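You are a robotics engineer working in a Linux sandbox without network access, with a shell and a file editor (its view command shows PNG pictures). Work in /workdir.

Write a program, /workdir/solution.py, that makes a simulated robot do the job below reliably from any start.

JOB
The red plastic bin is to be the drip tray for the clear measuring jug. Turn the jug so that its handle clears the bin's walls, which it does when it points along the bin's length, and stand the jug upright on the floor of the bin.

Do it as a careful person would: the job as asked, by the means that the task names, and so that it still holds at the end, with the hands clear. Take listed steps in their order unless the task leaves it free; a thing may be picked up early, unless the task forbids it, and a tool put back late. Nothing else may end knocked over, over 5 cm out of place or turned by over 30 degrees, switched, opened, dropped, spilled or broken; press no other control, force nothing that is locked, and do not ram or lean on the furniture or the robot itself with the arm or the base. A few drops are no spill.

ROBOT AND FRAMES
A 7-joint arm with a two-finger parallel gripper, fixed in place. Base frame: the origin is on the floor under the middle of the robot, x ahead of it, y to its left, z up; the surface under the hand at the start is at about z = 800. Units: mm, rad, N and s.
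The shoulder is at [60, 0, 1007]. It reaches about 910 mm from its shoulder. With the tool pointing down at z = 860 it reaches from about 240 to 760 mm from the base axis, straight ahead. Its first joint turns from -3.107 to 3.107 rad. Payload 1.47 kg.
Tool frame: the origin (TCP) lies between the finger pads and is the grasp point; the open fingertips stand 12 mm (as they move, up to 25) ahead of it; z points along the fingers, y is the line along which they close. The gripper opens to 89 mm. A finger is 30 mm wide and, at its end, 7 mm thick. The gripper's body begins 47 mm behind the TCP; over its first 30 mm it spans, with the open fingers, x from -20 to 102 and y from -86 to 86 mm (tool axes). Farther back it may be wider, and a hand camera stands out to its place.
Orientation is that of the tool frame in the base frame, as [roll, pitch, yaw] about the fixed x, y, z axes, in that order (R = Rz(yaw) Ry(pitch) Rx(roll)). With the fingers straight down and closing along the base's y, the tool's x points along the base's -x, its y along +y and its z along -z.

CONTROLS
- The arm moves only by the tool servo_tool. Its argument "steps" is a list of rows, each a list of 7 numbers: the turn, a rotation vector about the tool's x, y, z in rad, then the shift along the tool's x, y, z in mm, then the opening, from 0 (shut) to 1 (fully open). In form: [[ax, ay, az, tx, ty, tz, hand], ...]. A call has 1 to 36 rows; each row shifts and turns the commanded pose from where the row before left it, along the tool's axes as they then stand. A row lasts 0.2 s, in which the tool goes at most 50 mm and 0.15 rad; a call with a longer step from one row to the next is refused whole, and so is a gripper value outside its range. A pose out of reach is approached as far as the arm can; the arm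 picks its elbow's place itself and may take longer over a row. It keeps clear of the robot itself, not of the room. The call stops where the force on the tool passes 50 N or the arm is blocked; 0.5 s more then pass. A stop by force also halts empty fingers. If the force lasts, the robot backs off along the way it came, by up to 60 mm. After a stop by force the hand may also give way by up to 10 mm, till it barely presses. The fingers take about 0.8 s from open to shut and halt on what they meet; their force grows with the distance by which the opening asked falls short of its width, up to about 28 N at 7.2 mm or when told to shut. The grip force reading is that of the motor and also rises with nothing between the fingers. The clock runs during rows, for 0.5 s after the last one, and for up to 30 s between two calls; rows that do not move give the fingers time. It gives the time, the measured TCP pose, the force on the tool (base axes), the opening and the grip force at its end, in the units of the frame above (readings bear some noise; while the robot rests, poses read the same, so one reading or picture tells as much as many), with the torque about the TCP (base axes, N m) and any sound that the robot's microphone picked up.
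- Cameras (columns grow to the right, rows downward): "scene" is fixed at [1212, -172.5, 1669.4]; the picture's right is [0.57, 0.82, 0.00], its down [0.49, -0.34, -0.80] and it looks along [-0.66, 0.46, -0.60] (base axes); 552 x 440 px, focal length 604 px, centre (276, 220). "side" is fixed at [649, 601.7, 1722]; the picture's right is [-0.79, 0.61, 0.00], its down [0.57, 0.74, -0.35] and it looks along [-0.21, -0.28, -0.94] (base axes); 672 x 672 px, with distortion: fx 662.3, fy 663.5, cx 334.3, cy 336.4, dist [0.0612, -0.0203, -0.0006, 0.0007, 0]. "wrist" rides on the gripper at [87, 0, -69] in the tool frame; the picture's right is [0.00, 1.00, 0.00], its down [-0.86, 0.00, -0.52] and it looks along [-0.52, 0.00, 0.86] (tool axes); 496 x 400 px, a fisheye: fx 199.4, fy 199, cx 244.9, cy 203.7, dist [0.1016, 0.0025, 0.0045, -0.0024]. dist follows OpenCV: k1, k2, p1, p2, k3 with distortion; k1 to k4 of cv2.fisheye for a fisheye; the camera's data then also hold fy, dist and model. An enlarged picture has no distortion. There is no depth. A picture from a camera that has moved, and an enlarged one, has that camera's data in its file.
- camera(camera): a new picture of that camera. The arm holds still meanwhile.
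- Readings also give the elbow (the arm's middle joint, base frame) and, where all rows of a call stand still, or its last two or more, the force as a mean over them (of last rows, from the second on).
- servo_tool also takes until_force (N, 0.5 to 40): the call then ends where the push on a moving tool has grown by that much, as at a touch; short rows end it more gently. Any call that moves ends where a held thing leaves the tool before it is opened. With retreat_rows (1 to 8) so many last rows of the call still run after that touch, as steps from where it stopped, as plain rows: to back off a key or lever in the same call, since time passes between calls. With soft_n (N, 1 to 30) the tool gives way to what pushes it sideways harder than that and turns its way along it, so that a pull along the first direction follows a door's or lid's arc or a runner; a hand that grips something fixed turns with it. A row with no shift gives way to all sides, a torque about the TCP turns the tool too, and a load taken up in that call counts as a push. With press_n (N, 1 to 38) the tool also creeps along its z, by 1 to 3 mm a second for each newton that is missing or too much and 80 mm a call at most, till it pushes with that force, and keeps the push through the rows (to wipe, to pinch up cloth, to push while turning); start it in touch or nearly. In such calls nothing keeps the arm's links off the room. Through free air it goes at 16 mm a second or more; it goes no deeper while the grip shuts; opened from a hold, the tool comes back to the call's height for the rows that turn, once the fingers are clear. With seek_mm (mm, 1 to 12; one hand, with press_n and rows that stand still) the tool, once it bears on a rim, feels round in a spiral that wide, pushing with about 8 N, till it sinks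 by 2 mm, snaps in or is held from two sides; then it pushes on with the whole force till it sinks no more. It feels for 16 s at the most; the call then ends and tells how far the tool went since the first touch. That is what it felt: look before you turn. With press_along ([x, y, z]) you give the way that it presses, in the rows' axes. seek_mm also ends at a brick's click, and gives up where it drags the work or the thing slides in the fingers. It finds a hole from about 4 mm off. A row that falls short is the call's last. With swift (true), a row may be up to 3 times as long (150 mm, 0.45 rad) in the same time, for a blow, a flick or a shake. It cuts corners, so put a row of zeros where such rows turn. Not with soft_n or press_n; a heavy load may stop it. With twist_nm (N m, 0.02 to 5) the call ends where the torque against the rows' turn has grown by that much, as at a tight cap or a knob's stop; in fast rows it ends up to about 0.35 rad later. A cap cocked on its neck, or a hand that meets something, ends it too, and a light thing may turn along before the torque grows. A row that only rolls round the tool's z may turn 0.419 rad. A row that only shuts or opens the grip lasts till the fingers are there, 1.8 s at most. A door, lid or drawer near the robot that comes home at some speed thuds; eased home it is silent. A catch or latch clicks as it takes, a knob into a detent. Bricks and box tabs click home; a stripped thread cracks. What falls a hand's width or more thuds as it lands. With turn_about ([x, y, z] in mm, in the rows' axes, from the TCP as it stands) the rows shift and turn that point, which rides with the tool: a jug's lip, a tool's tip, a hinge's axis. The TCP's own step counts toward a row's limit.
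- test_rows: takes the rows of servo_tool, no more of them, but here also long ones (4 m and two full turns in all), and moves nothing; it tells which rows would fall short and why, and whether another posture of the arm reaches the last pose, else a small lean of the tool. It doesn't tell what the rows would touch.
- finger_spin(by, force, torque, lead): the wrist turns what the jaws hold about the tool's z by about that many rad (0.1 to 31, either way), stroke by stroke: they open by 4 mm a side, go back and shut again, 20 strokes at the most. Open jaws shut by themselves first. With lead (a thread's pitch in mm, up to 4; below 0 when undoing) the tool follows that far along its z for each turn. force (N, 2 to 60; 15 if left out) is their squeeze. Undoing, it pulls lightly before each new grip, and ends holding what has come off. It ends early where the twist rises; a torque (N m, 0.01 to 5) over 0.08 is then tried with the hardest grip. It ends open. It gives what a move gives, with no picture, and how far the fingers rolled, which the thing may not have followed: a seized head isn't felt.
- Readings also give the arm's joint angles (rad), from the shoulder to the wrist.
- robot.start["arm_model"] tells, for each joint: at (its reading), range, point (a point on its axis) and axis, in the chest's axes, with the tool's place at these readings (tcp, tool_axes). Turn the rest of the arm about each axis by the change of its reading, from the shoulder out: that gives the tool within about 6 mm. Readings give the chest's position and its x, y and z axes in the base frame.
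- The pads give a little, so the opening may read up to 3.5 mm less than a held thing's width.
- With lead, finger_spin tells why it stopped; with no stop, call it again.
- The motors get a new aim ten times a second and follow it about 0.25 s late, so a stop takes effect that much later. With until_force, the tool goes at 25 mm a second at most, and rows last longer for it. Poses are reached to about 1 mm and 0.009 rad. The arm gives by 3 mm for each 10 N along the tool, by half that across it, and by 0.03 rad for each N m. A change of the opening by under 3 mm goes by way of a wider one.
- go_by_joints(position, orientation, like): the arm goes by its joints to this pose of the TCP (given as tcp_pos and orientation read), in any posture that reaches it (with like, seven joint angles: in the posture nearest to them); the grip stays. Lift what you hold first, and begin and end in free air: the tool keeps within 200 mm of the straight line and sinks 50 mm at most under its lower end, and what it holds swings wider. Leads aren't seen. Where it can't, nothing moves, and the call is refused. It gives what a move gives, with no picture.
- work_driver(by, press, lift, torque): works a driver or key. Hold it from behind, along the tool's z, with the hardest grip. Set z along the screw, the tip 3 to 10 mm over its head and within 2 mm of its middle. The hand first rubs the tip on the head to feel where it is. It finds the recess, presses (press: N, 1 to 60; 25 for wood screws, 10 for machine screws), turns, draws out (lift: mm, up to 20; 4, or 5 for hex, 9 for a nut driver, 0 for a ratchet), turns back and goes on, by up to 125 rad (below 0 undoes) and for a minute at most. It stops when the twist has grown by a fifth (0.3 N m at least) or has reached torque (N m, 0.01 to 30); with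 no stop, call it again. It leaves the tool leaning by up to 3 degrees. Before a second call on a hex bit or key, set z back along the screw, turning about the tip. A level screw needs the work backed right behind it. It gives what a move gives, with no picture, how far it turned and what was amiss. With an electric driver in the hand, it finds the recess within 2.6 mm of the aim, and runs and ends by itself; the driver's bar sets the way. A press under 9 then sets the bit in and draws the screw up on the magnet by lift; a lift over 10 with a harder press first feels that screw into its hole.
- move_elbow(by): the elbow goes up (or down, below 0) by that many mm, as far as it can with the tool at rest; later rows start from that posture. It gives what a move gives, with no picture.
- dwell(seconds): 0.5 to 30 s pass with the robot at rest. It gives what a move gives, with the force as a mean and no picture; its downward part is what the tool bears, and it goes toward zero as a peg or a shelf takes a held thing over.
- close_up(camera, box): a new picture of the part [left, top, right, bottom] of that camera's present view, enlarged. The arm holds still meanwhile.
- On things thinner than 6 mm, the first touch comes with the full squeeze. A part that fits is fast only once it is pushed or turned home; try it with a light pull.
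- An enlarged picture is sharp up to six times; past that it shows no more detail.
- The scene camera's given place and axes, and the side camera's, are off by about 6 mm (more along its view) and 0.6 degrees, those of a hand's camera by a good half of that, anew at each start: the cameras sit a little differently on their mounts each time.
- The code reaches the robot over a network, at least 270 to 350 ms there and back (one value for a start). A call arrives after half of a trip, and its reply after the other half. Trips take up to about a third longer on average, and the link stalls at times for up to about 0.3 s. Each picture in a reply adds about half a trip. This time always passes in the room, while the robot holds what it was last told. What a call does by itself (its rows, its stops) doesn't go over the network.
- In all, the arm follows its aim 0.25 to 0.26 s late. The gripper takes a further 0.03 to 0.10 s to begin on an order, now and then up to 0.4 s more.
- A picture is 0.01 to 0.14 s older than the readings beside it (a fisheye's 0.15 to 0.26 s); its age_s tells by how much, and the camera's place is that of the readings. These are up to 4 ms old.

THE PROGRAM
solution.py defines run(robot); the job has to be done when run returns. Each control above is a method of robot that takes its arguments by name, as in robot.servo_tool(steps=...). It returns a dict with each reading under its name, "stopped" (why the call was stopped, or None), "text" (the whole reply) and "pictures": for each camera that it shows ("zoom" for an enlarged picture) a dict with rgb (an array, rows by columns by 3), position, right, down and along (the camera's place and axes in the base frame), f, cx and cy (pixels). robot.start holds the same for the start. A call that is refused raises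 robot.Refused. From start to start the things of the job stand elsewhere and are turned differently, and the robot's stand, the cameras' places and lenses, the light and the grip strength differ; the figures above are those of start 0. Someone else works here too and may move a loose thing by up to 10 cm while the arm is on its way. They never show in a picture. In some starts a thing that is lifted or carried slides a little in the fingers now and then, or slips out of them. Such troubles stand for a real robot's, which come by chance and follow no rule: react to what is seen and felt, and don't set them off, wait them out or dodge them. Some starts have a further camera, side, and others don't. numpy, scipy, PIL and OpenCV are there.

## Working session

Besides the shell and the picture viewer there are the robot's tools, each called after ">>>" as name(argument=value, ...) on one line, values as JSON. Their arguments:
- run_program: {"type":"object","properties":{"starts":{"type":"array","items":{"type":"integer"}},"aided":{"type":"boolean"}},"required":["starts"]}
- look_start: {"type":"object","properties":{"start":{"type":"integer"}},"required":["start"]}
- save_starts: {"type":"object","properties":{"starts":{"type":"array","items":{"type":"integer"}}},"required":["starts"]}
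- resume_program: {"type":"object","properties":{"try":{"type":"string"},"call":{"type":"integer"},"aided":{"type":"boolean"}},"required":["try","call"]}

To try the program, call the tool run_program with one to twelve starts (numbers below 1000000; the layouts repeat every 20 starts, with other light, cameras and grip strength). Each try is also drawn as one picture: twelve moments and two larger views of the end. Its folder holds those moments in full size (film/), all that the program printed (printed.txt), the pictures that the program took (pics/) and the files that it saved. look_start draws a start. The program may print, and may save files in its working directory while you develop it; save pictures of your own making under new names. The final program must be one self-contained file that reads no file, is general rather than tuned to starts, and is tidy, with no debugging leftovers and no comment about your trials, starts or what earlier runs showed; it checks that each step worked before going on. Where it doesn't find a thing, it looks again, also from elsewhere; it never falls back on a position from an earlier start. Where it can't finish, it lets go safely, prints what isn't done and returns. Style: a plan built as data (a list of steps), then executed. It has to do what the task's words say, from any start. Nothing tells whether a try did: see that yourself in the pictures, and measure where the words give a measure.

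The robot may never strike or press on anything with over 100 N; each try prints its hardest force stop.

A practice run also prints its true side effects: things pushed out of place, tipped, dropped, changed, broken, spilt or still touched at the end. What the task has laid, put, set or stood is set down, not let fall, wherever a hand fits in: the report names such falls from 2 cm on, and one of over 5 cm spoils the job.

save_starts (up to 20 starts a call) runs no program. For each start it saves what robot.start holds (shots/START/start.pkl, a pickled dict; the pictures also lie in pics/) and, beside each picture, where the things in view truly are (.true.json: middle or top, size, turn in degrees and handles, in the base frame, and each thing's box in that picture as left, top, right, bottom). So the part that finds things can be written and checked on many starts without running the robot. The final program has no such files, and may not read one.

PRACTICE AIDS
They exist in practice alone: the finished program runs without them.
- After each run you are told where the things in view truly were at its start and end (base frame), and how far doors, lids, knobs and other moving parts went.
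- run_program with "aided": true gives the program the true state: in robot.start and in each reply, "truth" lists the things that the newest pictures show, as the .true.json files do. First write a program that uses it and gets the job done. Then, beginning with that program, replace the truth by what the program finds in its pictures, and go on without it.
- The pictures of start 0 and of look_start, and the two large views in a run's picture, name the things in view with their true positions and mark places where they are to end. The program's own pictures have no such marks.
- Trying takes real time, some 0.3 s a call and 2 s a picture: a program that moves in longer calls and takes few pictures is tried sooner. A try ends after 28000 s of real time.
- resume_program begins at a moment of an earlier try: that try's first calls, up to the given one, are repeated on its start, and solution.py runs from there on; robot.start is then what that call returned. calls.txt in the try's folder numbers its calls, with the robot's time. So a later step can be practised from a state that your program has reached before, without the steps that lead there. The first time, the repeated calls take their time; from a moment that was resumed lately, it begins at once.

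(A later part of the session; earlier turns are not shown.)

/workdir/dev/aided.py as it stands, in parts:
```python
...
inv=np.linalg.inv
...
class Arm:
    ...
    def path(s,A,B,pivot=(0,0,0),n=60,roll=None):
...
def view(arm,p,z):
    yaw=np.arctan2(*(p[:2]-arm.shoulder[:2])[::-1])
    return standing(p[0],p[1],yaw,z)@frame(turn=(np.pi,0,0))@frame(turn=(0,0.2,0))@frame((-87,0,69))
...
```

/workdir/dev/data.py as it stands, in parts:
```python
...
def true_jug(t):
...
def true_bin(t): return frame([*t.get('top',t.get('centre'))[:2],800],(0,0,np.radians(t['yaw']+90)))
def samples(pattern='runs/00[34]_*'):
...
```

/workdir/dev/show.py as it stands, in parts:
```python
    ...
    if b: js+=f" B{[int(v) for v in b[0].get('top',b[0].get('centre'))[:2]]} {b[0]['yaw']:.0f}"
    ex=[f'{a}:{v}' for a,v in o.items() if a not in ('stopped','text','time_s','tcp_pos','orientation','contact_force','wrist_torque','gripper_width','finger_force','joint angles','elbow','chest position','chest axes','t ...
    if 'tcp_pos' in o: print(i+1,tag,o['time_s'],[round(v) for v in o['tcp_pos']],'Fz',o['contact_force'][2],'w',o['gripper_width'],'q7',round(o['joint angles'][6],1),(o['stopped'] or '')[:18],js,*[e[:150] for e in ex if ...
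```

View /tmp/a.png

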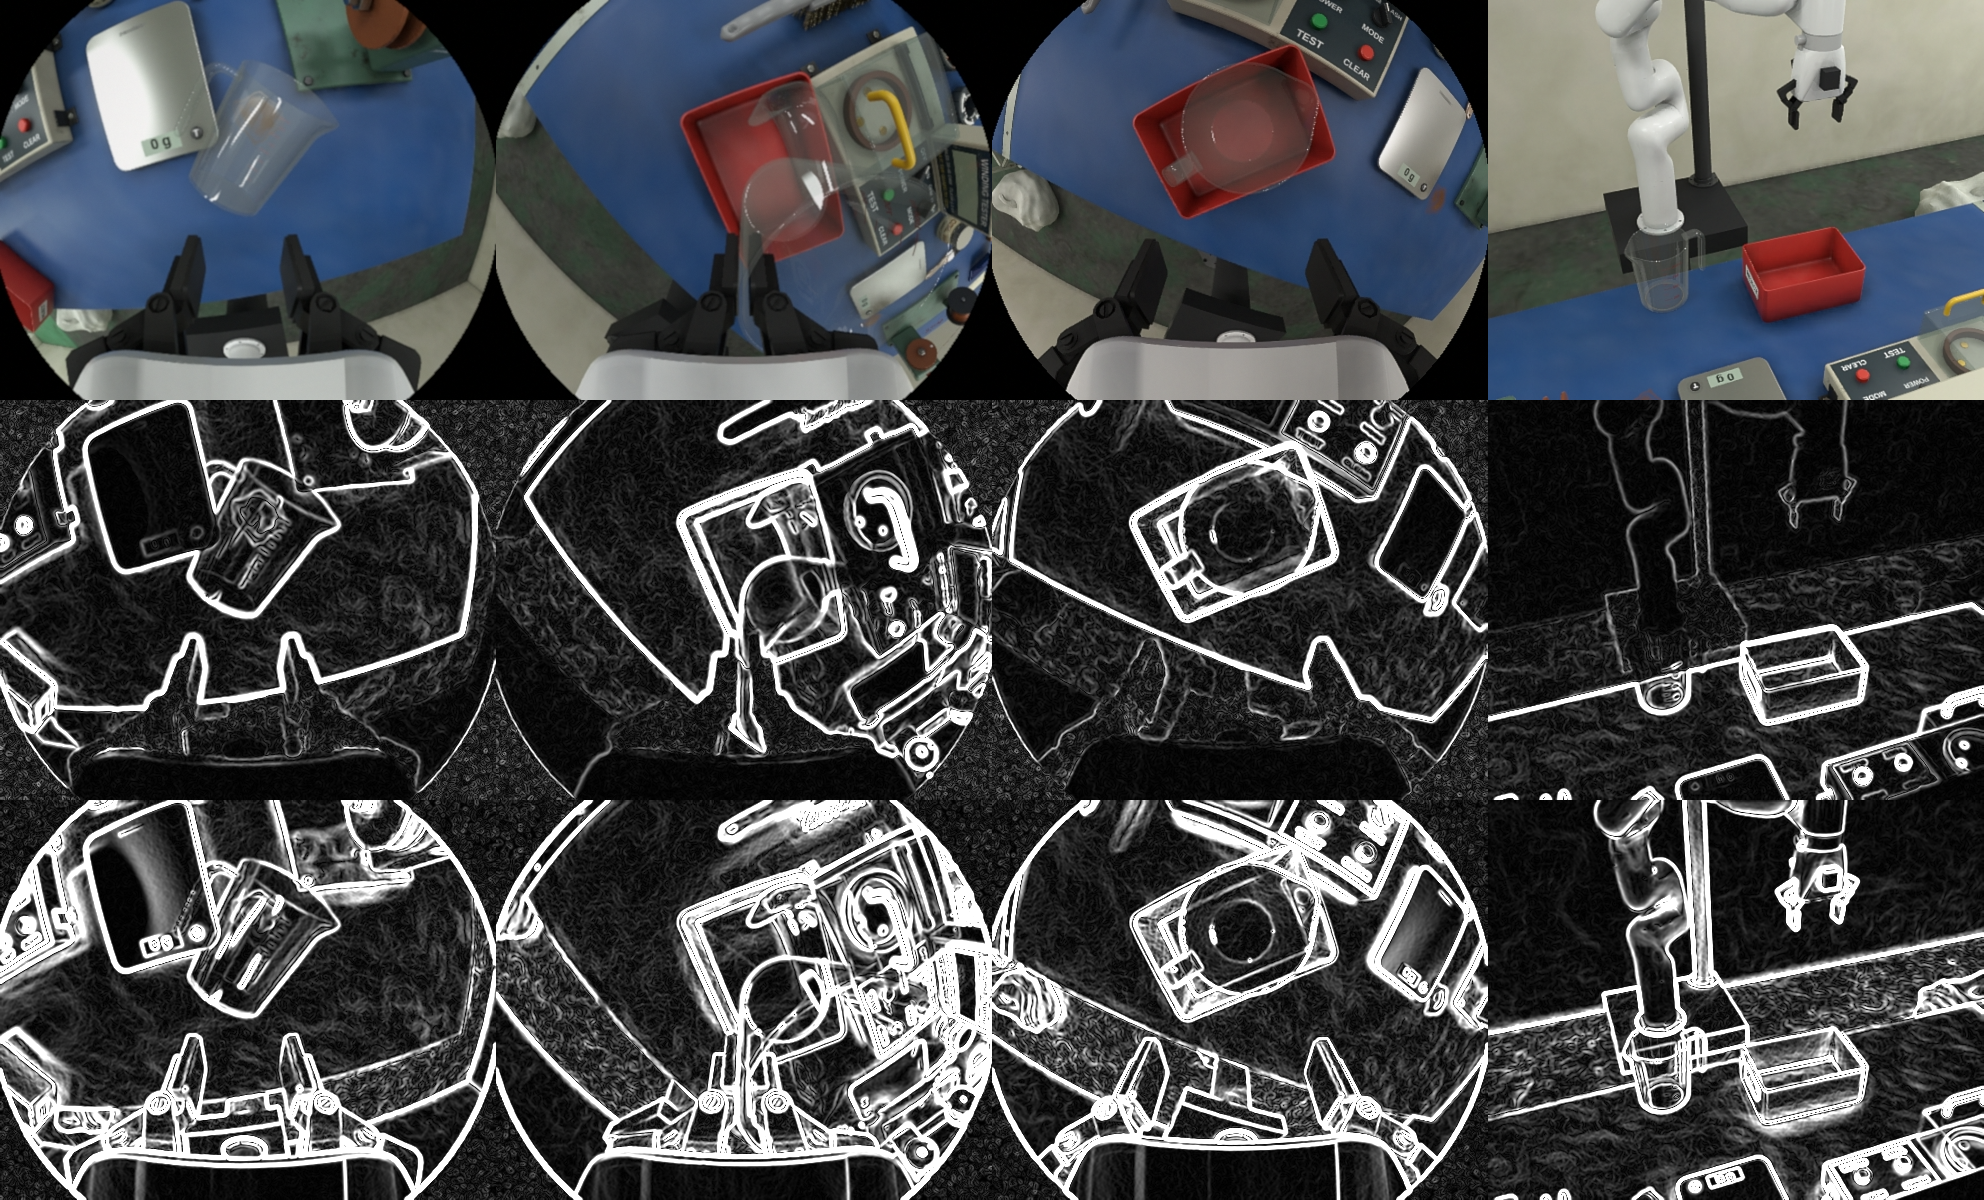

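```bash
cd /workdir; cat > dev/p1_geometry.py <<'EOF'
"""Stand the clear measuring jug in the red bin, its handle along the bin's length.

Both things are found by matching the outlines of their known shapes to the
pictures.  The jug is wider than the gripper, so it is pinched by its wall at
the rim.  Lengths are in mm, angles in rad, and poses are 4 x 4 matrices.
"""
import itertools
from collections import namedtuple

import cv2
import numpy as np
from numpy.linalg import inv, norm
from scipy import ndimage
from scipy.spatial.transform import Rotation

BENCH = 800.0
WORK_AREA = ((250.0, 830.0), (-480.0, 780.0))

# The jug's frame: origin in the middle of its foot, z up its axis, x toward the handle.
JUG_HEIGHT, JUG_FOOT_RADIUS, JUG_TAPER, SPOUT_LENGTH = 145.0, 50.0, 0.062, 12.5
HANDLE_REACH, HANDLE_TOP, HANDLE_END, HANDLE_WIDTH, HANDLE_THICKNESS = 96.0, 134.0, 27.0, 20.0, 9.0

# The bin's frame: origin under its middle, x along its length.
BIN_LENGTH, BIN_WIDTH, BIN_HEIGHT, BIN_DRAFT, BIN_CORNER, BIN_FLOOR = 220.0, 150.0, 90.0, 6.0, 12.0, 3.5

UP = np.array([0.0, 0.0, 1.0])


# ---------------------------------------------------------------- poses

def frame(shift=(0, 0, 0), turn=(0, 0, 0)):
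    """Pose (or stack of poses) from a shift and a rotation vector."""
    shift, turn = np.broadcast_arrays(np.asarray(shift, float), np.asarray(turn, float))
    pose = np.zeros(shift.shape[:-1] + (4, 4))
    pose[..., :3, :3] = Rotation.from_rotvec(turn.copy()).as_matrix()
    pose[..., :3, 3] = shift
    pose[..., 3, 3] = 1
    return pose


def level(x, y, yaw, z=BENCH):
    """Upright pose (or stack of poses) at a place."""
    x, y, yaw, z = np.broadcast_arrays(x, y, yaw, z)
    return frame(np.stack([x, y, z], -1), yaw[..., None] * UP)


def raised(pose, height):
    return frame(height * UP) @ pose


def apply(pose, points):
    return np.asarray(points, float) @ pose[:3, :3].T + pose[:3, 3]


def rotvec(pose):
    return Rotation.from_matrix(pose[..., :3, :3]).as_rotvec()


def heading(vector):
    return np.arctan2(vector[1], vector[0])


def tilt(pose):
    return np.arccos(np.clip(pose[2, 2], -1, 1))


def wrap(angle):
    return (angle + np.pi) % (2 * np.pi) - np.pi


def gap(a, b):
    """Distance and angle between two poses."""
    return norm(a[:3, 3] - b[:3, 3]), norm(rotvec(inv(a) @ b))


def grid(*axes):
    return [values.ravel() for values in np.meshgrid(*axes, indexing="ij")]


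# ---------------------------------------------------------------- shapes

def tube_edges(rings, open_end):
    """Edges of a tube through rings of points: start, end, and a point of each adjoining face."""
    beside = np.roll(rings, -1, 1)
    first = np.broadcast_to(rings[0].mean(0), rings[:1].shape)
    last = rings[-2:-1] if open_end else np.broadcast_to(rings[-1].mean(0), rings[:1].shape)
    around = [rings, beside, np.concatenate([first, rings[:-1]]), np.concatenate([rings[1:], last])]
    along = [rings[:-1], rings[1:], beside[:-1], np.roll(rings, 1, 1)[:-1]]
    return np.concatenate([np.stack(edges, -2).reshape(-1, 4, 3) for edges in (around, along)])


class Shape:
    """A mesh, and the picture channel that rises inside its outline."""

    def __init__(self, channel, *parts):
        self.channel = channel
        edges = np.concatenate(parts)
        self.middle = edges[:, :2].mean(1)
        self.step = edges[:, 1] - edges[:, 0]
        self.normals = [np.cross(self.step, edges[:, face] - edges[:, 0]) for face in (2, 3)]
        self.points = np.unique(edges[:, 0].round(2), axis=0)
        self.centre = (self.points.min(0) + self.points.max(0)) / 2

    def outline(self, eyes):
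        """Edges on the outline from each eye: eye index, middle, and step with the inside on its right."""
        first, second = (eyes @ n.T > (n * self.middle).sum(1) for n in self.normals)
        eye, edge = np.nonzero(first == second)
        return eye, self.middle[edge], self.step[edge] * np.where(first[eye, edge], -1, 1)[:, None]


def wall_radius(height):
    return JUG_FOOT_RADIUS + JUG_TAPER * height


def cup_edges(spout, sides, storeys):
    height = np.r_[0, np.linspace(4, JUG_HEIGHT, storeys)][:, None]
    angle = np.linspace(-np.pi, np.pi, sides, endpoint=False)
    lip = np.clip((height - 110) / 35, 0, 1) ** 1.5 * np.exp(-((np.pi - abs(angle)) / 0.3) ** 2)
    radius = wall_radius(height) - 3.5 * (height == 0) + (height == JUG_HEIGHT) + spout * lip
    rings = np.stack(np.broadcast_arrays(radius * np.cos(angle), radius * np.sin(angle), height), -1)
    return tube_edges(rings, open_end=True)


def handle_edges():
    bend = 12.0
    spine = [(x, HANDLE_TOP, 0.0) for x in np.linspace(59, HANDLE_REACH - bend, 5)]
    spine += [(HANDLE_REACH - bend + bend * np.sin(a), HANDLE_TOP - bend + bend * np.cos(a), a)
              for a in (np.pi / 6, np.pi / 3)]
    spine += [(HANDLE_REACH, z, np.pi / 2) for z in np.linspace(HANDLE_TOP - bend, HANDLE_END, 11)]
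    angle = np.arange(8) * np.pi / 4 + np.pi / 8
    across, out = HANDLE_WIDTH * 0.54 * np.cos(angle), HANDLE_THICKNESS * 0.54 * np.sin(angle)
    rings = [np.c_[x + out * np.sin(a), across, z + out * np.cos(a)] for x, z, a in spine]
    return tube_edges(np.array(rings), open_end=False)


def bin_edges():
    rings = []
    for height in np.linspace(0, BIN_HEIGHT, 5):
        inset = BIN_CORNER + BIN_DRAFT * (1 - height / BIN_HEIGHT)
        corners = np.array([(1, 1), (-1, 1), (-1, -1), (1, -1)]) * [BIN_LENGTH / 2 - inset, BIN_WIDTH / 2 - inset]
        ring = []
        for i, corner in enumerate(corners):
            arc = [corner + BIN_CORNER * np.array([np.cos(a), np.sin(a)])
                   for a in np.pi / 2 * (i + np.array([0, 0.5, 1]))]
            ring += arc[:2] + list(np.linspace(arc[2], arc[2] + corners[(i + 1) % 4] - corner, 10, endpoint=False))
        rings.append(np.c_[ring, np.full(len(ring), height)])
    return tube_edges(np.array(rings), open_end=False)


JUG = Shape("pale", cup_edges(SPOUT_LENGTH, 48, 11), handle_edges())
CUP = Shape("pale", cup_edges(0, 20, 6))
BIN = Shape("red", bin_edges())


def hand_boxes(opening):
    """Boxes (two opposite corners, tool frame) that make up the hand at an opening in mm."""
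    half, tip = opening / 2, 25 - 13 * (opening / 89) ** 2
    boxes = [((-22, -56, -47), (30, 56, -170)), ((-55, -35, -95), (40, 35, -300)), ((0, -25, -50), (105, 25, -100))]
    for side in (1, -1):
        boxes.append(((-15, side * half, tip), (15, side * (half + 9), tip - 38)))
        boxes.append(((-15, side * (half + 2), tip - 38), (15, side * (half + 24), tip - 55)))
        boxes.append(((-18, side * half, tip - 55), (18, side * max(half + 42, 60), -90)))
    return boxes


def box_points(box, spacing):
    return np.stack(grid(*(np.linspace(a, b, int(abs(b - a) // spacing) + 2) for a, b in zip(*box))), -1)


EOF
cat > dev/p2_vision.py <<'EOF'
# ---------------------------------------------------------------- seeing

Match = namedtuple("Match", "pose score")


class View:
    """One picture, prepared for matching outlines."""

    DIRECTIONS = 24

    def __init__(self, picture, tool=None, opening=0.0):
        self.picture = picture
        self.eye = np.asarray(picture["position"], float)
        self.axes = np.array([picture["right"], picture["down"], picture["along"]], float)
        self.rgb = cv2.GaussianBlur(picture["rgb"].astype(np.float32), (0, 0), 1.0)
        self.height, self.width = self.rgb.shape[:2]
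        self.clear = np.ones((self.height, self.width), np.uint8)
        if picture.get("model") == "fisheye":
            self.mask_corners()
        if tool is not None:
            self.mask_hand(tool, opening)
        self.maps = {}

    def mask_corners(self):
        """Leave out the black corners round a fisheye's image circle."""
        dark, _ = ndimage.label(self.rgb.max(2) < 9)
        corners = dark[[0, 0, -1, -1], [0, -1, 0, -1]]
        self.clear[ndimage.binary_dilation(np.isin(dark, corners[corners > 0]), iterations=5)] = 0

    def mask_hand(self, tool, opening):
        for box in hand_boxes(opening)[3:]:
            hull = cv2.convexHull(self.project(apply(tool, box_points(box, 10))).astype(np.int32))
            cv2.fillConvexPoly(self.clear, hull, 0)
            cv2.polylines(self.clear, [hull], True, 0, 14)
        self.clear[int(self.project(apply(tool, (30, 0, -47)))[1]):] = 0

    def project(self, points):
        """Pixels (column, row) of points in the base frame."""
        x, y, z = np.moveaxis((points - self.eye) @ self.axes.T, -1, 0)
        picture, k = self.picture, self.picture.get("dist")
        if picture.get("model") == "fisheye":
            radius = np.hypot(x, y) + 1e-9
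            angle = np.minimum(np.arctan2(radius, z), 1.6)
            scale = angle * np.polyval([*k[3::-1], 1], angle * angle) / radius
            a, b = x * scale, y * scale
        else:
            depth = np.maximum(z, 1)
            a, b = x / depth, y / depth
            if k is not None:
                r2 = np.minimum(a * a + b * b, 1.5)
                scale = np.polyval([k[4], k[1], k[0], 1], r2)
                a, b = (a * scale + 2 * k[2] * a * b + k[3] * (r2 + 2 * a * a),
                        b * scale + 2 * k[3] * a * b + k[2] * (r2 + 2 * b * b))
        return np.stack([picture["cx"] + picture["f"] * a,
                         picture["cy"] + picture.get("fy", picture["f"]) * b], -1)

    def pixels(self, spots):
        """Row and column indices of projected spots, and whether the picture shows them."""
        column, row = np.floor(spots).astype(int).T
        inside = (column >= 0) & (column < self.width) & (row >= 0) & (row < self.height)
        row, column = row * inside, column * inside
        return row, column, inside & (self.clear[row, column] > 0)

    def channel(self, name):
        """Clear plastic makes what is behind it paler; the bin is redder than all round it."""
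        red, green, blue = np.moveaxis(np.log(self.rgb + 15), -1, 0)
        if name == "red":
            return np.clip(red - np.maximum(green, blue), 0.08, 0.6)
        return np.minimum(np.minimum(red, green), blue) - 0.8 * np.maximum(np.maximum(red, green), blue)

    def edges(self, name, slack):
        """For each direction, how well an edge within slack pixels rises that way, less the clutter there."""
        if (name, slack) not in self.maps:
            down, right = np.gradient(self.channel(name))
            size = np.hypot(down, right) + 1e-6
            peak = cv2.dilate(size, np.ones((3, 3), np.uint8))
            strength = (size * size / (peak * peak + 0.015 ** 2)) * self.clear
            disc = cv2.getStructuringElement(cv2.MORPH_ELLIPSE, (2 * slack + 1,) * 2)
            layers = []
            for angle in np.arange(self.DIRECTIONS, dtype=np.float32) * np.float32(2 * np.pi / self.DIRECTIONS):
                facing = np.maximum(right * np.cos(angle) + down * np.sin(angle), 0) / size
                layer = cv2.dilate(strength * cv2.pow(facing, 12), disc)
                layers.append(cv2.GaussianBlur(layer, (0, 0), 0.6 + slack / 3))
            layers = np.array(layers)
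            self.maps[name, slack] = layers - cv2.blur(layers.mean(0), (15, 15))
        return self.maps[name, slack]

    def score(self, shape, poses, slack=0):
        """For each pose, the share of the shape's outline that the picture's edges bear out."""
        batch = 4000
        if len(poses) > batch:
            return np.concatenate([self.score(shape, poses[i:i + batch], slack) for i in range(0, len(poses), batch)])
        turns, places = poses[:, :3, :3], poses[:, :3, 3]
        index, middle, step = shape.outline(np.einsum("nji,nj->ni", turns, self.eye - places))
        middle = np.einsum("nij,nj->ni", turns[index], middle) + places[index]
        step = np.einsum("nij,nj->ni", turns[index], step)
        spots = self.project(middle)
        along = self.project(middle + 0.1 * step) - spots
        sight = middle - self.eye
        length = np.sqrt(np.maximum((step * step).sum(1) - (step * sight).sum(1) ** 2 / (sight * sight).sum(1), 0))
        direction = np.rint(np.arctan2(along[:, 0], -along[:, 1]) * self.DIRECTIONS / (2 * np.pi)).astype(int)
        row, column, shown = self.pixels(spots)
        support = self.edges(shape.channel, slack)[direction % self.DIRECTIONS, row, column] * shown
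        total = np.bincount(index, length * np.where(shown, 1, 0.5), len(poses))
        return np.bincount(index, length * support, len(poses)) / total


SLIDE_AND_TURN = np.array([1, 1, 0, 0, 0, 1])


def refine(views, shape, pose, spread, slacks=(4, 2, 0), place=None):
    """Best match near a pose, by sampling ever closer round the best samples so far.

    spread holds the doubt in the six numbers that place turns into poses; by default these are
    shifts along and turns about the base's axes, through the shape's middle.
    """
    if place is None:
        middle = frame(apply(pose, shape.centre))

        def place(changes):
            return middle @ frame(changes[:, :3], changes[:, 3:]) @ inv(middle) @ pose

    random = np.random.default_rng(0)
    spread = np.asarray(spread, float)
    count = 35 * np.count_nonzero(spread)
    mean, sigma = np.zeros(6), spread
    for slack in slacks:
        for _ in range(3):
            changes = mean + sigma * random.standard_normal((count, 6))
            changes[0] = mean
            poses = place(changes)
            scores = sum(view.score(shape, poses, slack) for view in views)
            best = changes[np.argsort(-scores)[:count // 8]]
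            mean, sigma = best.mean(0), 0.3 * sigma + 0.9 * best.std(0)
    poses = place(mean[None])
    return Match(poses[0], np.mean([view.score(shape, poses, 1)[0] for view in views]))


EOF
cat > dev/lib.py <<'EOF'
import sys; sys.path.insert(0,'/workdir/dev')
import glob,time
for _f in sorted(glob.glob('/workdir/dev/p[0-9]_*.py')): exec(compile(open(_f).read(),_f,'exec'))
from data import samples,true_jug,true_bin
def toolof(rd): return frame(rd['tcp_pos'],Rotation.from_euler('xyz',rd['orientation']).as_rotvec())
def mkview(s):
    return View(s['pic'],toolof(s['reading']),s['reading']['gripper_width']) if s['cam']=='wrist' else View(s['pic'])
def draw(v,items,z=1,mask=True):
    im=cv2.resize(v.picture['rgb'][...,::-1],None,fx=z,fy=z,interpolation=cv2.INTER_CUBIC); im=cv2.convertScaleAbs(im,alpha=1.3)
    if mask:
        m=cv2.resize(v.clear,None,fx=z,fy=z,interpolation=cv2.INTER_NEAREST)==0; im[m]=(im[m]*0.7+[0,40,40]).astype(np.uint8)
    for sh,P,col in items:
        _,mid,st=sh.outline(apply(inv(P),v.eye)[None])
        for q in v.project(apply(P,mid))*z:
            if abs(q).max()<5000: cv2.circle(im,(int(q[0]),int(q[1])),1,col,-1)
    return im
def sheet(ims,n,path='/tmp/a.png',size=None):
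    h,w=size or ims[0].shape[:2]; ims=[cv2.resize(i,(w,h),interpolation=cv2.INTER_AREA) for i in ims]
    ims+=[ims[0]*0]*(-len(ims)%n); cv2.imwrite(path,np.vstack([np.hstack(ims[i:i+n]) for i in range(0,len(ims),n)]))
def err(P,T):
    d=P[:3,3]-T[:3,3]; r=np.degrees(rotvec(P@inv(T))); return np.r_[d,r].round(1)
np.set_printoptions(suppress=True,linewidth=170,precision=2)
EOF
cat > /tmp/t.py <<'EOF'
exec(open('/workdir/dev/lib.py').read())
S=list(samples()); ims=[]
for a in [('004_start13','lying','wrist'),('004_start9','over','wrist'),('004_start6','end','wrist'),('004_start14','look','wrist'),('004_start10','hover','wrist'),('004_start16','lifted','wrist')]:
    s=[s for s in S if (s['run'],s['tag'],s['cam'])==a][-1]; t0=time.time(); v=mkview(s); T=true_jug(s['jug']); B=true_bin(s['bin'])
    m=refine([v],JUG,T,np.array([5,5,3,.03,.03,.1])); b=refine([v],BIN,B,SLIDE_AND_TURN*[5,5,3,.03,.03,.1])
    print(a,round(m.score,2),err(m.pose,T),round(b.score,2),err(b.pose,B),round(time.time()-t0,1))
    ims.append(draw(v,[(JUG,m.pose,(0,255,0)),(BIN,b.pose,(0,255,255))],1.3))
sheet(ims,3)
EOF
python3 /tmp/t.py
```

```text
('004_start13', 'lying', 'wrist') 0.46 [-2.7  3.8  5.  -1.2  1.4  0. ] 0.43 [-12.1  22.3   0.    0.    0.    0.5] 1.5
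('004_start9', 'over', 'wrist') 0.23 [-0.3 -6.6  2.  -2.1  1.3  1.7] 0.64 [ 0.6 -4.   0.   0.   0.   0.1] 0.9
('004_start6', 'end', 'wrist') 0.5 [ 5.4  0.3 -0.7 -0.1 -2.8 -0.1] 0.65 [0.5 0.  0.  0.  0.  0.7] 0.9
('004_start14', 'look', 'wrist') 0.52 [ 2.1 -5.1  1.3 -1.4 -0.3  0.1] 0.68 [-0.7 -5.7  0.   0.   0.   0.9] 1.1
('004_start10', 'hover', 'wrist') 0.42 [ 1.5 -1.3 -0.2 -0.4 -0.3 -0.7] 0.5 [ 1.8 -1.6  0.   0.   0.  -1. ] 0.9
('004_start16', 'lifted', 'wrist') 0.31 [ 2.3 -2.1  0.4 -0.  -1.  -0.4] 0.34 [2.3 1.8 0.  0.  0.  0.3] 1.1
```

View /tmp/a.png

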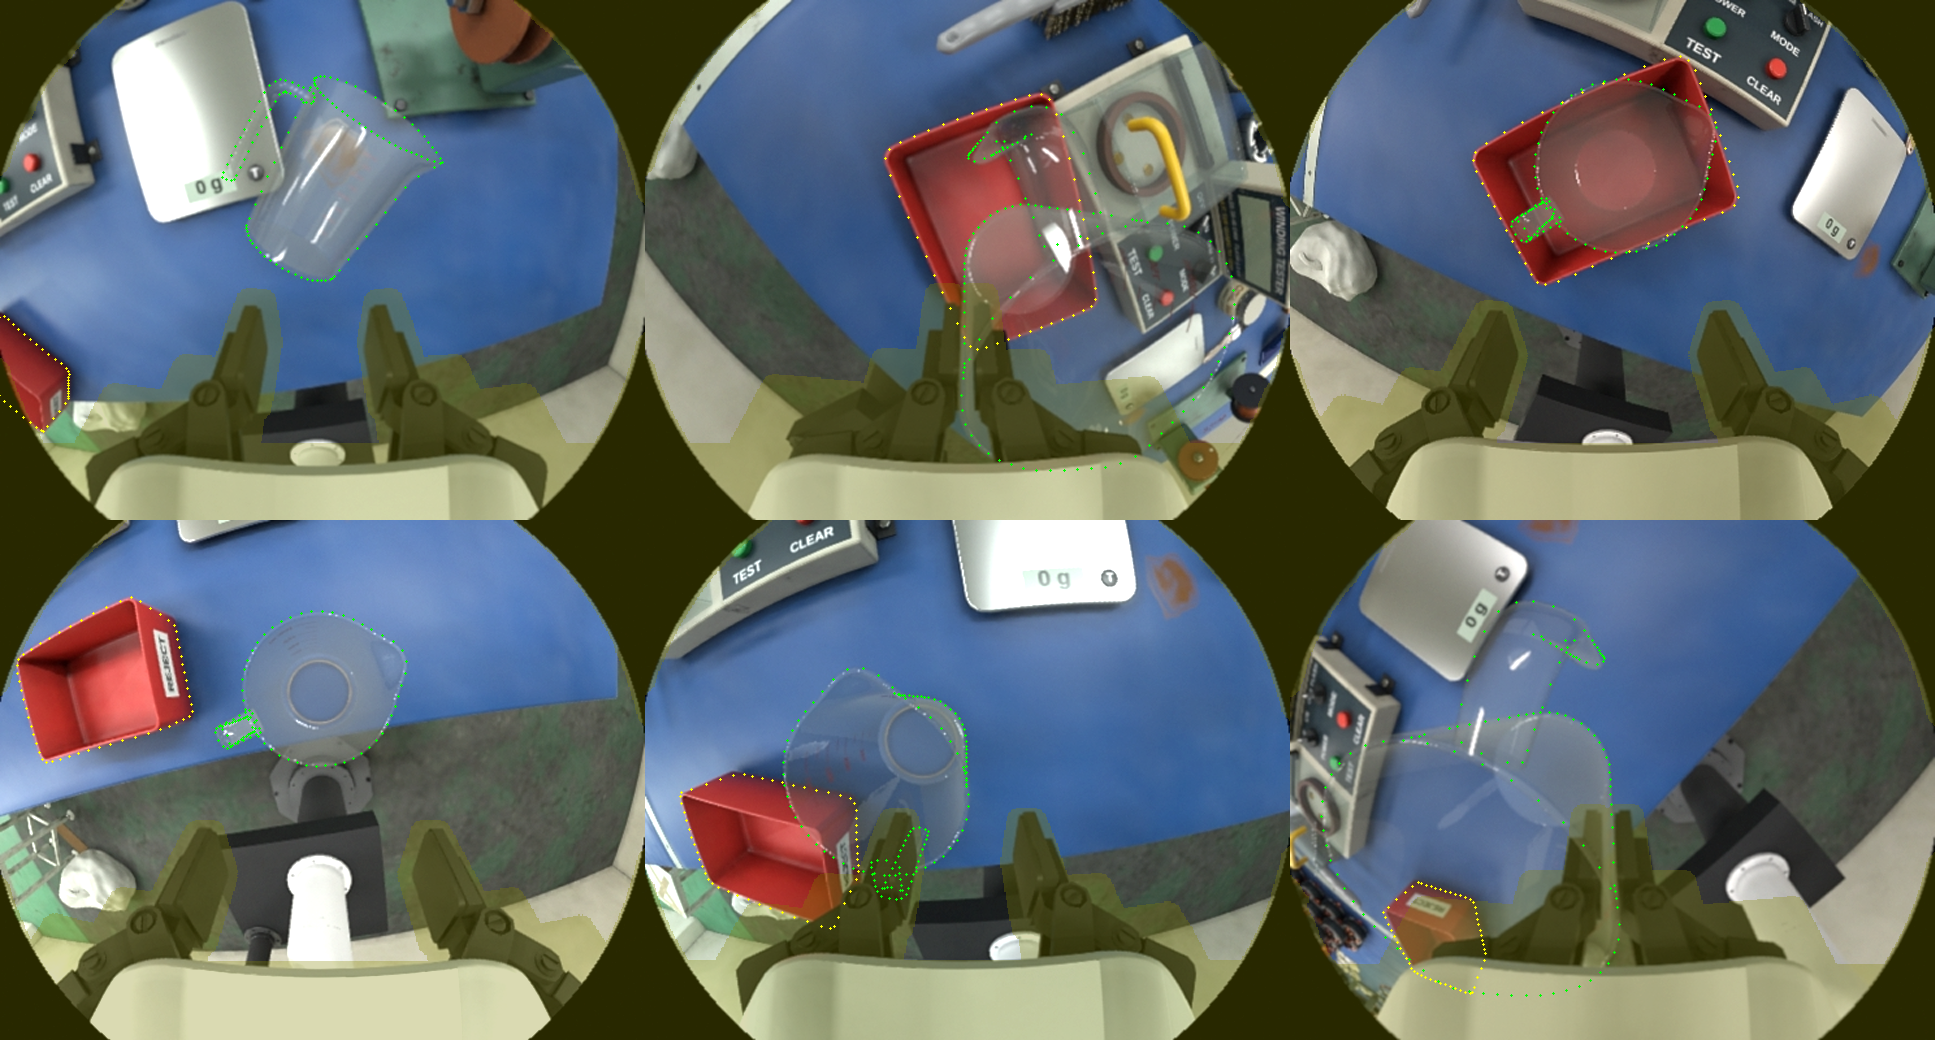

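```bash
cd /workdir; cat > /tmp/t.py <<'EOF'
exec(open('/workdir/dev/lib.py').read())
import json,pickle
S=list(samples())
sel=[s for s in S if s['cam']=='wrist' and s['tag'] in('look','hover','lifted','lying')]
sel=sel[::2]+[s for s in S if s['tag']=='look' and s['cam']!='wrist'][::2]
V=[]
for s in sel:
    v=mkview(s); T=true_jug(s['jug']); B=true_bin(s['bin']); w=s['cam']=='wrist'
    m=refine([v],JUG,T,np.array([4,4,2,.01,.01,.05]) if w else SLIDE_AND_TURN*[8,8,0,0,0,.05]); b=refine([v],BIN,B,SLIDE_AND_TURN*[8,8,3,.03,.03,.03])
    v.maps={k:x.astype(np.float16) for k,x in v.maps.items() if k[1]==0}
    V.append((v,m,b))
src=open('dev/p1_geometry.py').read()
def build(**k):
    g=dict(globals()); g.update(k)
    code=src[src.index('def tube_edges'):]
    code=code.replace('/ 0.3) ** 2','/ SW) ** SP').replace('(height - 110) / 35, 0, 1) ** 1.5','(height - SH) / (145-SH), 0, 1) ** SE').replace('bend = 12.0','bend = BEND').replace('3.5 * (height == 0) + (height == JUG_HEIGHT)','CH * (height == 0) + BEAD*(height == JUG_HEIGHT)')
    exec(code,g); return g['JUG'],g['BIN']
P=dict(JUG_FOOT_RADIUS=50,JUG_TAPER=.062,SPOUT_LENGTH=12.5,HANDLE_REACH=96,HANDLE_TOP=134,HANDLE_END=27,HANDLE_WIDTH=20,HANDLE_THICKNESS=9,SW=.3,SP=2,SH=110,SE=1.5,BEND=12,CH=3.5,BEAD=1,BIN_DRAFT=6,BIN_CORNER=12,BIN_LENGTH=220,BIN_WIDTH=150)
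D=dict(JUG_FOOT_RADIUS=.5,JUG_TAPER=.004,SPOUT_LENGTH=1,HANDLE_REACH=1,HANDLE_TOP=1,HANDLE_END=2,HANDLE_WIDTH=1,HANDLE_THICKNESS=1,SW=.03,SP=.25,SH=5,SE=.3,BEND=2,CH=1,BEAD=.5,BIN_DRAFT=1,BIN_CORNER=2,BIN_LENGTH=1,BIN_WIDTH=1)
def ev(P):
    J,B=build(**P); return np.mean([v.score(J,m.pose[None])[0] for v,m,b in V])+np.mean([v.score(B,b.pose[None])[0] for v,m,b in V])
for it in range(3):
    best=ev(P); print(best)
    for k in P:
        for sg in (1,-1):
            while True:
                Q=dict(P); Q[k]=round(Q[k]+sg*D[k],4); e=ev(Q)
                if e>best+1e-4: best,P=e,Q
                else: break
    print(best,P); J,B=build(**P)
    V=[(v,Match(refine_(v,J,m),0),Match(refine_(v,B,b),0)) for v,m,b in V] if it<2 else V
EOF
python3 - <<'EOF'
s=open('/tmp/t.py').read()
s=s.replace("for it in range(3):","""def refine_(v,sh,m):
    v.maps['pale',1]=v.maps['pale',0]; v.maps['red',1]=v.maps['red',0]
    return refine([v],sh,m.pose,np.array([1.5,1.5,0,0,0,.01]),slacks=(0,)).pose
for it in range(3):""")
open('/tmp/t.py','w').write(s)
EOF
time python3 /tmp/t.py; free -g | head -2
```

```text
0.7501386541618449
0.7627111008685248 {'JUG_FOOT_RADIUS': 50, 'JUG_TAPER': 0.062, 'SPOUT_LENGTH': 12.5, 'HANDLE_REACH': 96, 'HANDLE_TOP': 133, 'HANDLE_END': 31, 'HANDLE_WIDTH': 22, 'HANDLE_THICKNESS': 10, 'SW': 0.3, 'SP': 2, 'SH': 100, 'SE': 1.5, 'BEND': 16, 'CH': 2.5, 'BEAD': 1, 'BIN_DRAFT': 6, 'BIN_CORNER': 12, 'BIN_LENGTH': 221, 'BIN_WIDTH': 150}
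0.7697098592196154
0.7736479548297371 {'JUG_FOOT_RADIUS': 50, 'JUG_TAPER': 0.062, 'SPOUT_LENGTH': 12.5, 'HANDLE_REACH': 96, 'HANDLE_TOP': 133, 'HANDLE_END': 31, 'HANDLE_WIDTH': 22, 'HANDLE_THICKNESS': 11, 'SW': 0.3, 'SP': 2, 'SH': 90, 'SE': 1.5, 'BEND': 16, 'CH': 2.5, 'BEAD': 1, 'BIN_DRAFT': 6, 'BIN_CORNER': 10, 'BIN_LENGTH': 221, 'BIN_WIDTH': 150}
0.7823276282891247
0.7837174435796435 {'JUG_FOOT_RADIUS': 50, 'JUG_TAPER': 0.062, 'SPOUT_LENGTH': 12.5, 'HANDLE_REACH': 96, 'HANDLE_TOP': 133, 'HANDLE_END': 33, 'HANDLE_WIDTH': 22, 'HANDLE_THICKNESS': 12, 'SW': 0.3, 'SP': 2, 'SH': 90, 'SE': 1.5, 'BEND': 16, 'CH': 1.5, 'BEAD': 1, 'BIN_DRAFT': 6, 'BIN_CORNER': 10, 'BIN_LENGTH': 221, 'BIN_WIDTH': 150}
               total        used        free      shared  buff/cache   available
Mem:               3           0           3           0           0           3
real	1m36.177s
user	1m47.231s
sys	0m6.241s
```

```bash
cd /workdir; python3 - <<'EOF'
s=open('dev/p1_geometry.py').read()
s=s.replace("96.0, 134.0, 27.0, 20.0, 9.0","96.0, 133.0, 31.0, 21.0, 11.0").replace("6.0, 12.0, 3.5","6.0, 10.0, 3.5").replace("(height - 110) / 35","(height - 100) / 45").replace("bend = 12.0","bend = 16.0").replace("3.5 * (height == 0)","2.5 * (height == 0)")
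open('dev/p1_geometry.py','w').write(s)
s=open('dev/p2_vision.py').read()
s=s.replace("= layers - cv2.blur(layers.mean(0), (15, 15))","= (layers - cv2.blur(layers.mean(0), (15, 15))).astype(np.float16)").replace("slacks=(4, 2, 0)","slacks=(3, 1, 0)")
s+='''def sweep(views, shape, stance, area, step, yaws, count):
    """The best few places and turns on the bench of a shape in a stance.

    Each view may shift its match by a cell or two, since no camera's place is exactly known.
    """
    xs, ys = (np.arange(low, high + step, step) for low, high in area)
    poses = level(*grid(xs, ys, yaws)) @ stance
    size = (len(xs), len(ys), len(yaws))
    scores = [view.score(shape, poses, 3).reshape(size) for view in views]
    loose = 1 if len(views) == 1 else 2 * round(12 / step) + 1
    total = np.mean([0.8 * ndimage.maximum_filter(s, (loose, loose, 1)) + 0.2 * s for s in scores], 0)
    peaks = np.flatnonzero(total == ndimage.maximum_filter(total, (9, 9, 7), mode=("nearest", "nearest", "wrap")))
    return [Match(poses[i], total.flat[i]) for i in peaks[np.argsort(-total.flat[peaks])[:count]]]


def around(point, reach):
    return [(value - reach, value + reach) for value in point[:2]]


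def best_of(matches):
    return max(matches, key=lambda match: match.score)


def resting(lean):
    """The cup leaning by an angle, its middle over the origin and its lowest point at height zero."""
    pose = frame(turn=(0, lean, 0)) @ frame(-CUP.centre)
    return raised(pose, -apply(pose, CUP.points)[:, 2].min())


UPRIGHT, LYING = 0.0, np.pi / 2 - JUG_TAPER


def guess_jug(views, area, lean, count):
    """Rough poses of the jug's round body."""
    step, yaws = (6, np.zeros(1)) if lean == UPRIGHT else (10, np.radians(np.arange(0, 360, 10)))
    return sweep(views, CUP, resting(lean), area, step, yaws, count)


def fit_jug(views, guess):
    """From a rough pose of the body: settle the body, find the handle round it, then settle the whole."""
    upright = tilt(guess) < 1e-3
    doubt = SLIDE_AND_TURN * [5, 5, 0, 0, 0, 0.06] if upright else np.array([5, 5, 5, 0.1, 0.1, 0.06])
    body = refine(views, CUP, guess, doubt, slacks=(3, 1)).pose
    turned = body @ frame(turn=np.radians(np.arange(0, 360, 4))[:, None] * UP)
    pose = turned[np.argmax(sum(view.score(JUG, turned, 3) for view in views))]
    return refine(views, JUG, pose, doubt * [0.5, 0.5, 0.5, 0.5, 0.5, 1])


def fit_bin(views, area, step):
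    yaws = np.radians(np.arange(0, 180, 6))
    guesses = sweep(views, BIN, np.eye(4), area, step, yaws, 3)
    return best_of(refine(views, BIN, guess.pose, SLIDE_AND_TURN * [8, 8, 0, 0, 0, 0.06]) for guess in guesses)


'''
open('dev/p2_vision.py','w').write(s)
EOF
cat > /tmp/t.py <<'EOF'
exec(open('/workdir/dev/lib.py').read())
import json,pickle
for i in range(20):
    st=pickle.load(open(f'shots/{i}/start.pkl','rb')); T=json.load(open(f'shots/{i}/pics/000_scene.true.json'))['things']; J=true_jug(T[0])
    V={c:(View(p,toolof(st),st['gripper_width']) if c=='wrist' else View(p)) for c,p in st['pictures'].items()}
    out=[]; t0=time.time()
    for cs in (['wrist'],['scene'],['side'],['wrist','scene']):
        g=guess_jug([V[c] for c in cs],WORK_AREA,UPRIGHT,3); d=[norm(m.pose[:2,3]-J[:2,3]) for m in g]
        tr=[(round(m.score,2),round(x)) for m,x in zip(g,d) if x<40]; fa=[round(m.score,2) for m,x in zip(g,d) if x>=40]
        out.append(f"{'+'.join(cs)} {tr[0][0] if tr else 0:.2f}/{fa[0]:.2f} d{tr[0][1] if tr else -1:<3}")
    print(i,*out,round(time.time()-t0,1))
EOF
python3 /tmp/t.py
```

```text
0 wrist 0.40/0.31 d4   scene 0.58/0.16 d23  side 0.63/0.24 d4   wrist+scene 0.47/0.17 d10  3.2
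1 wrist 0.55/0.22 d5   scene 0.57/0.23 d17  side 0.59/0.25 d13  wrist+scene 0.50/0.18 d12  3.7
2 wrist 0.47/0.29 d6   scene 0.60/0.22 d15  side 0.62/0.23 d8   wrist+scene 0.50/0.17 d10  3.7
3 wrist 0.60/0.19 d5   scene 0.62/0.26 d7   side 0.56/0.20 d1   wrist+scene 0.58/0.19 d5   3.9
4 wrist 0.55/0.22 d7   scene 0.55/0.25 d21  side 0.61/0.25 d3   wrist+scene 0.51/0.19 d16  3.2
5 wrist 0.63/0.25 d3   scene 0.60/0.16 d13  side 0.57/0.22 d10  wrist+scene 0.61/0.16 d8   3.3
6 wrist 0.58/0.24 d4   scene 0.57/0.24 d8   side 0.59/0.20 d5   wrist+scene 0.56/0.17 d2   3.3
7 wrist 0.54/0.29 d4   scene 0.56/0.23 d7   side 0.49/0.23 d10  wrist+scene 0.53/0.18 d4   3.1
8 wrist 0.46/0.21 d6   scene 0.60/0.24 d3   side 0.66/0.26 d4   wrist+scene 0.52/0.21 d5   3.2
9 wrist 0.48/0.26 d5   scene 0.54/0.25 d13  side 0.59/0.24 d7   wrist+scene 0.49/0.20 d10  3.3
10 wrist 0.58/0.22 d3   scene 0.63/0.17 d3   side 0.53/0.19 d6   wrist+scene 0.61/0.19 d3   3.7
11 wrist 0.55/0.25 d2   scene 0.56/0.29 d6   side 0.63/0.23 d5   wrist+scene 0.55/0.15 d6   3.5
12 wrist 0.51/0.23 d5   scene 0.61/0.21 d13  side 0.58/0.21 d8   wrist+scene 0.54/0.16 d8   3.3
13 wrist 0.45/0.28 d22  scene 0.59/0.21 d17  side 0.62/0.23 d4   wrist+scene 0.48/0.17 d10  3.3
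14 wrist 0.64/0.21 d1   scene 0.42/0.17 d31  side 0.61/0.23 d8   wrist+scene 0.43/0.14 d12  3.9
15 wrist 0.44/0.16 d5   scene 0.61/0.24 d7   side 0.63/0.21 d5   wrist+scene 0.52/0.14 d7   3.7
16 wrist 0.47/0.23 d6   scene 0.53/0.17 d18  side 0.51/0.28 d1   wrist+scene 0.47/0.17 d7   5.3
17 wrist 0.56/0.20 d6   scene 0.47/0.23 d18  side 0.66/0.20 d3   wrist+scene 0.51/0.16 d18  3.3
18 wrist 0.56/0.23 d2   scene 0.57/0.16 d7   side 0.57/0.20 d4   wrist+scene 0.56/0.16 d7   3.5
19 wrist 0.54/0.19 d4   scene 0.57/0.16 d14  side 0.61/0.24 d3   wrist+scene 0.54/0.15 d8   3.7
```

```bash
cd /workdir; cat > /tmp/t2.py <<'EOF'
exec(open('/workdir/dev/lib.py').read())
for s in samples():
    if s['cam']!='wrist' or s['tag'] not in ('look','end','lying'): continue
    v=mkview(s); T=true_jug(s['jug']); c=apply(T,CUP.centre); t0=time.time()
    if norm(v.eye[:2]-c[:2])>100: continue
    R=[]
    for lean in (UPRIGHT,LYING):
        R.append([fit_jug([v],g.pose) for g in guess_jug([v],around(c,120),lean,2)])
    m=best_of(R[0]+R[1])
    turned=m.pose@frame(turn=np.radians(np.arange(30,330,3))[:,None]*UP)
    print(s['run'],s['tag'],[[round(float(x.score),2) for x in r] for r in R],'otheryaw',v.score(JUG,turned,1).max().round(2),err(m.pose,T),round(time.time()-t0,1))
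EOF
python3 /tmp/t2.py
```

```text
003_start0 look [[0.52, 0.14], [0.16, 0.2]] otheryaw 0.3 [ 2.8 -1.2  0.3  0.   0.  -0.6] 2.5
003_start0 look [[0.55, 0.1], [0.18, 0.2]] otheryaw 0.32 [ 4.  -1.9  0.3  0.   0.  -0.3] 2.0
003_start0 look [[0.17, 0.12], [0.63, 0.36]] otheryaw 0.49 [ 3.4 -0.8  4.9  1.6 -0.4 -0.3] 1.8
003_start1 look [[0.56, 0.09], [0.18, 0.22]] otheryaw 0.29 [ 2.6  4.1  0.3  0.   0.  -0.3] 1.8
003_start1 end [[0.51, 0.07], [0.26, 0.28]] otheryaw 0.28 [-2.9  3.5 -3.7  0.   0.  -0.3] 1.8
003_start2 look [[0.43, 0.06], [0.17, 0.19]] otheryaw 0.24 [ 6.7 -0.4  0.3  0.   0.  -0.9] 2.5
003_start2 end [[0.34, 0.1], [0.29, 0.29]] otheryaw 0.19 [ 3.1  0.2 -3.7  0.   0.  -0.3] 1.8
003_start3 look [[0.5, 0.12], [0.22, 0.25]] otheryaw 0.34 [6.  0.8 0.3 0.  0.  0.7] 1.9
003_start3 look [[0.49, 0.08], [0.25, 0.21]] otheryaw 0.34 [6.  0.7 0.3 0.  0.  0.6] 2.4
003_start3 look [[0.5, 0.12], [0.25, 0.21]] otheryaw 0.34 [6.1 0.6 0.3 0.  0.  0.5] 2.2
003_start4 look [[0.55, 0.08], [0.24, 0.18]] otheryaw 0.3 [-0.1 -1.8  0.3  0.   0.   0.1] 2.5
003_start4 end [[0.45, 0.1], [0.28, 0.29]] otheryaw 0.24 [ 2.1 -0.5 -3.7  0.   0.   1. ] 2.6
003_start5 look [[0.45, 0.09], [0.18, 0.22]] otheryaw 0.27 [ 2.3  1.1  0.3  0.   0.  -0.3] 1.9
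003_start5 end [[0.52, 0.09], [0.29, 0.29]] otheryaw 0.32 [ 1.3  3.6 -3.7  0.   0.  -0.1] 1.8
004_start10 look [[0.59, 0.11], [0.21, 0.2]] otheryaw 0.34 [ 2.   0.2  0.3  0.   0.  -0. ] 1.9
004_start10 end [[0.44, 0.08], [0.24, 0.3]] otheryaw 0.22 [ 1.9  1.4 -3.7  0.   0.   0.3] 1.8
004_start11 look [[0.55, 0.07], [0.22, 0.18]] otheryaw 0.32 [-0.3 -0.3  0.3  0.   0.  -0. ] 1.8
004_start11 end [[0.47, 0.08], [0.3, 0.33]] otheryaw 0.27 [-0.9 -0.5 -3.7  0.   0.   0.1] 2.3
004_start12 look [[0.46, 0.09], [0.17, 0.2]] otheryaw 0.25 [ 0.1 -7.9  0.3  0.   0.   0.2] 2.1
004_start12 end [[0.35, 0.13], [0.29, 0.33]] otheryaw 0.21 [ 1.3 -5.6 -3.7  0.   0.  -0. ] 2.1
004_start13 look [[0.56, 0.08], [0.21, 0.2]] otheryaw 0.31 [-2.   2.6  0.3  0.   0.   0.8] 2.5
004_start13 look [[0.21, 0.16], [0.45, 0.28]] otheryaw 0.45 [ -2.5   3.5   4.4 -41.7  40.   -3.9] 2.6
004_start13 lying [[0.15, 0.21], [0.45, 0.38]] otheryaw 0.47 [ -2.7   3.5   4.  -44.1  42.   -4.2] 2.6
004_start14 look [[0.53, 0.1], [0.16, 0.16]] otheryaw 0.27 [ 1.3 -2.4  0.3  0.   0.   0.1] 2.6
004_start14 end [[0.41, 0.1], [0.3, 0.3]] otheryaw 0.25 [-1.7 -0.4 -3.7  0.   0.  -2.4] 2.5
004_start15 look [[0.61, 0.1], [0.21, 0.21]] otheryaw 0.33 [ 1.8 -0.   0.3  0.   0.  -0.4] 2.6
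004_start15 end [[0.47, 0.1], [0.3, 0.29]] otheryaw 0.24 [ 2.3  1.3 -3.7  0.   0.  -0.4] 2.0
004_start16 look [[0.61, 0.06], [0.21, 0.23]] otheryaw 0.34 [ 1.9 -0.   0.3  0.   0.  -0.3] 1.8
004_start16 end [[0.34, 0.11], [0.27, 0.27]] otheryaw 0.19 [ 0.5  1.5 -3.7  0.   0.   0.2] 2.1
004_start3 look [[0.59, 0.13], [0.21, 0.21]] otheryaw 0.34 [-2.5  5.3  0.3  0.   0.   0.7] 2.2
004_start3 look [[0.56, 0.09], [0.23, 0.16]] otheryaw 0.32 [-1.4  6.1  0.3  0.   0.   0.4] 2.2
004_start3 end [[0.37, 0.08], [0.29, 0.28]] otheryaw 0.2 [-6.   0.4 -3.7  0.   0.  -0.7] 2.2
004_start6 look [[0.6, 0.07], [0.19, 0.23]] otheryaw 0.32 [-0.3  0.4  0.3  0.   0.   0.6] 1.9
004_start6 end [[0.46, 0.08], [0.23, 0.27]] otheryaw 0.25 [-0.4  0.2 -3.7  0.   0.  -0.6] 2.0
004_start7 look [[0.61, 0.16], [0.18, 0.16]] otheryaw 0.34 [-3.3  1.7  0.3  0.   0.   0.5] 1.9
004_start7 look [[0.61, 0.12], [0.19, 0.18]] otheryaw 0.33 [-3.7  1.2  0.3  0.   0.  -0. ] 2.0
004_start7 end [[0.46, 0.09], [0.3, 0.28]] otheryaw 0.24 [-3.9 -0.4 -3.7  0.   0.   0.2] 1.8
004_start8 look [[0.53, 0.09], [0.2, 0.2]] otheryaw 0.29 [6.6 2.2 0.3 0.  0.  0.2] 2.0
004_start8 end [[0.4, 0.12], [0.26, 0.29]] otheryaw 0.21 [ 8.5  3.2 -3.7  0.   0.  -2.3] 1.8
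004_start9 look [[0.58, 0.14], [0.22, 0.16]] otheryaw 0.32 [-3.8 -1.2  0.3  0.   0.  -0.2] 2.2
004_start9 end [[0.36, 0.11], [0.28, 0.28]] otheryaw 0.22 [-3.9 -3.4 -3.7  0.   0.  -1.4] 1.8
```

```bash
cd /workdir; cat > /tmp/t.py <<'EOF'
exec(open('/workdir/dev/lib.py').read())
S=[s for s in samples() if s['cam']=='wrist']; ims=[]
for a in [('004_start6','look'),('004_start12','look'),('004_start7','start'),('004_start13','lying')]:
    s=[s for s in S if (s['run'],s['tag'])==a][0]; v=mkview(s); T=toolof(s['reading'])
    im=cv2.resize(cv2.convertScaleAbs(s['pic']['rgb'][...,::-1],alpha=2.2),None,fx=4,fy=4,interpolation=cv2.INTER_CUBIC)
    for b in hand_boxes(s['reading']['gripper_width'])[3::3]:
        for q in v.project(apply(T,box_points(b,100)))*4: cv2.circle(im,(int(q[0]),int(q[1])),3,(0,255,0),-1)
    ims.append(im[220*4:350*4,115*4:375*4])
sheet(ims,2,size=(400,800))
EOF
python3 /tmp/t.py
```

```text
(no output)
```

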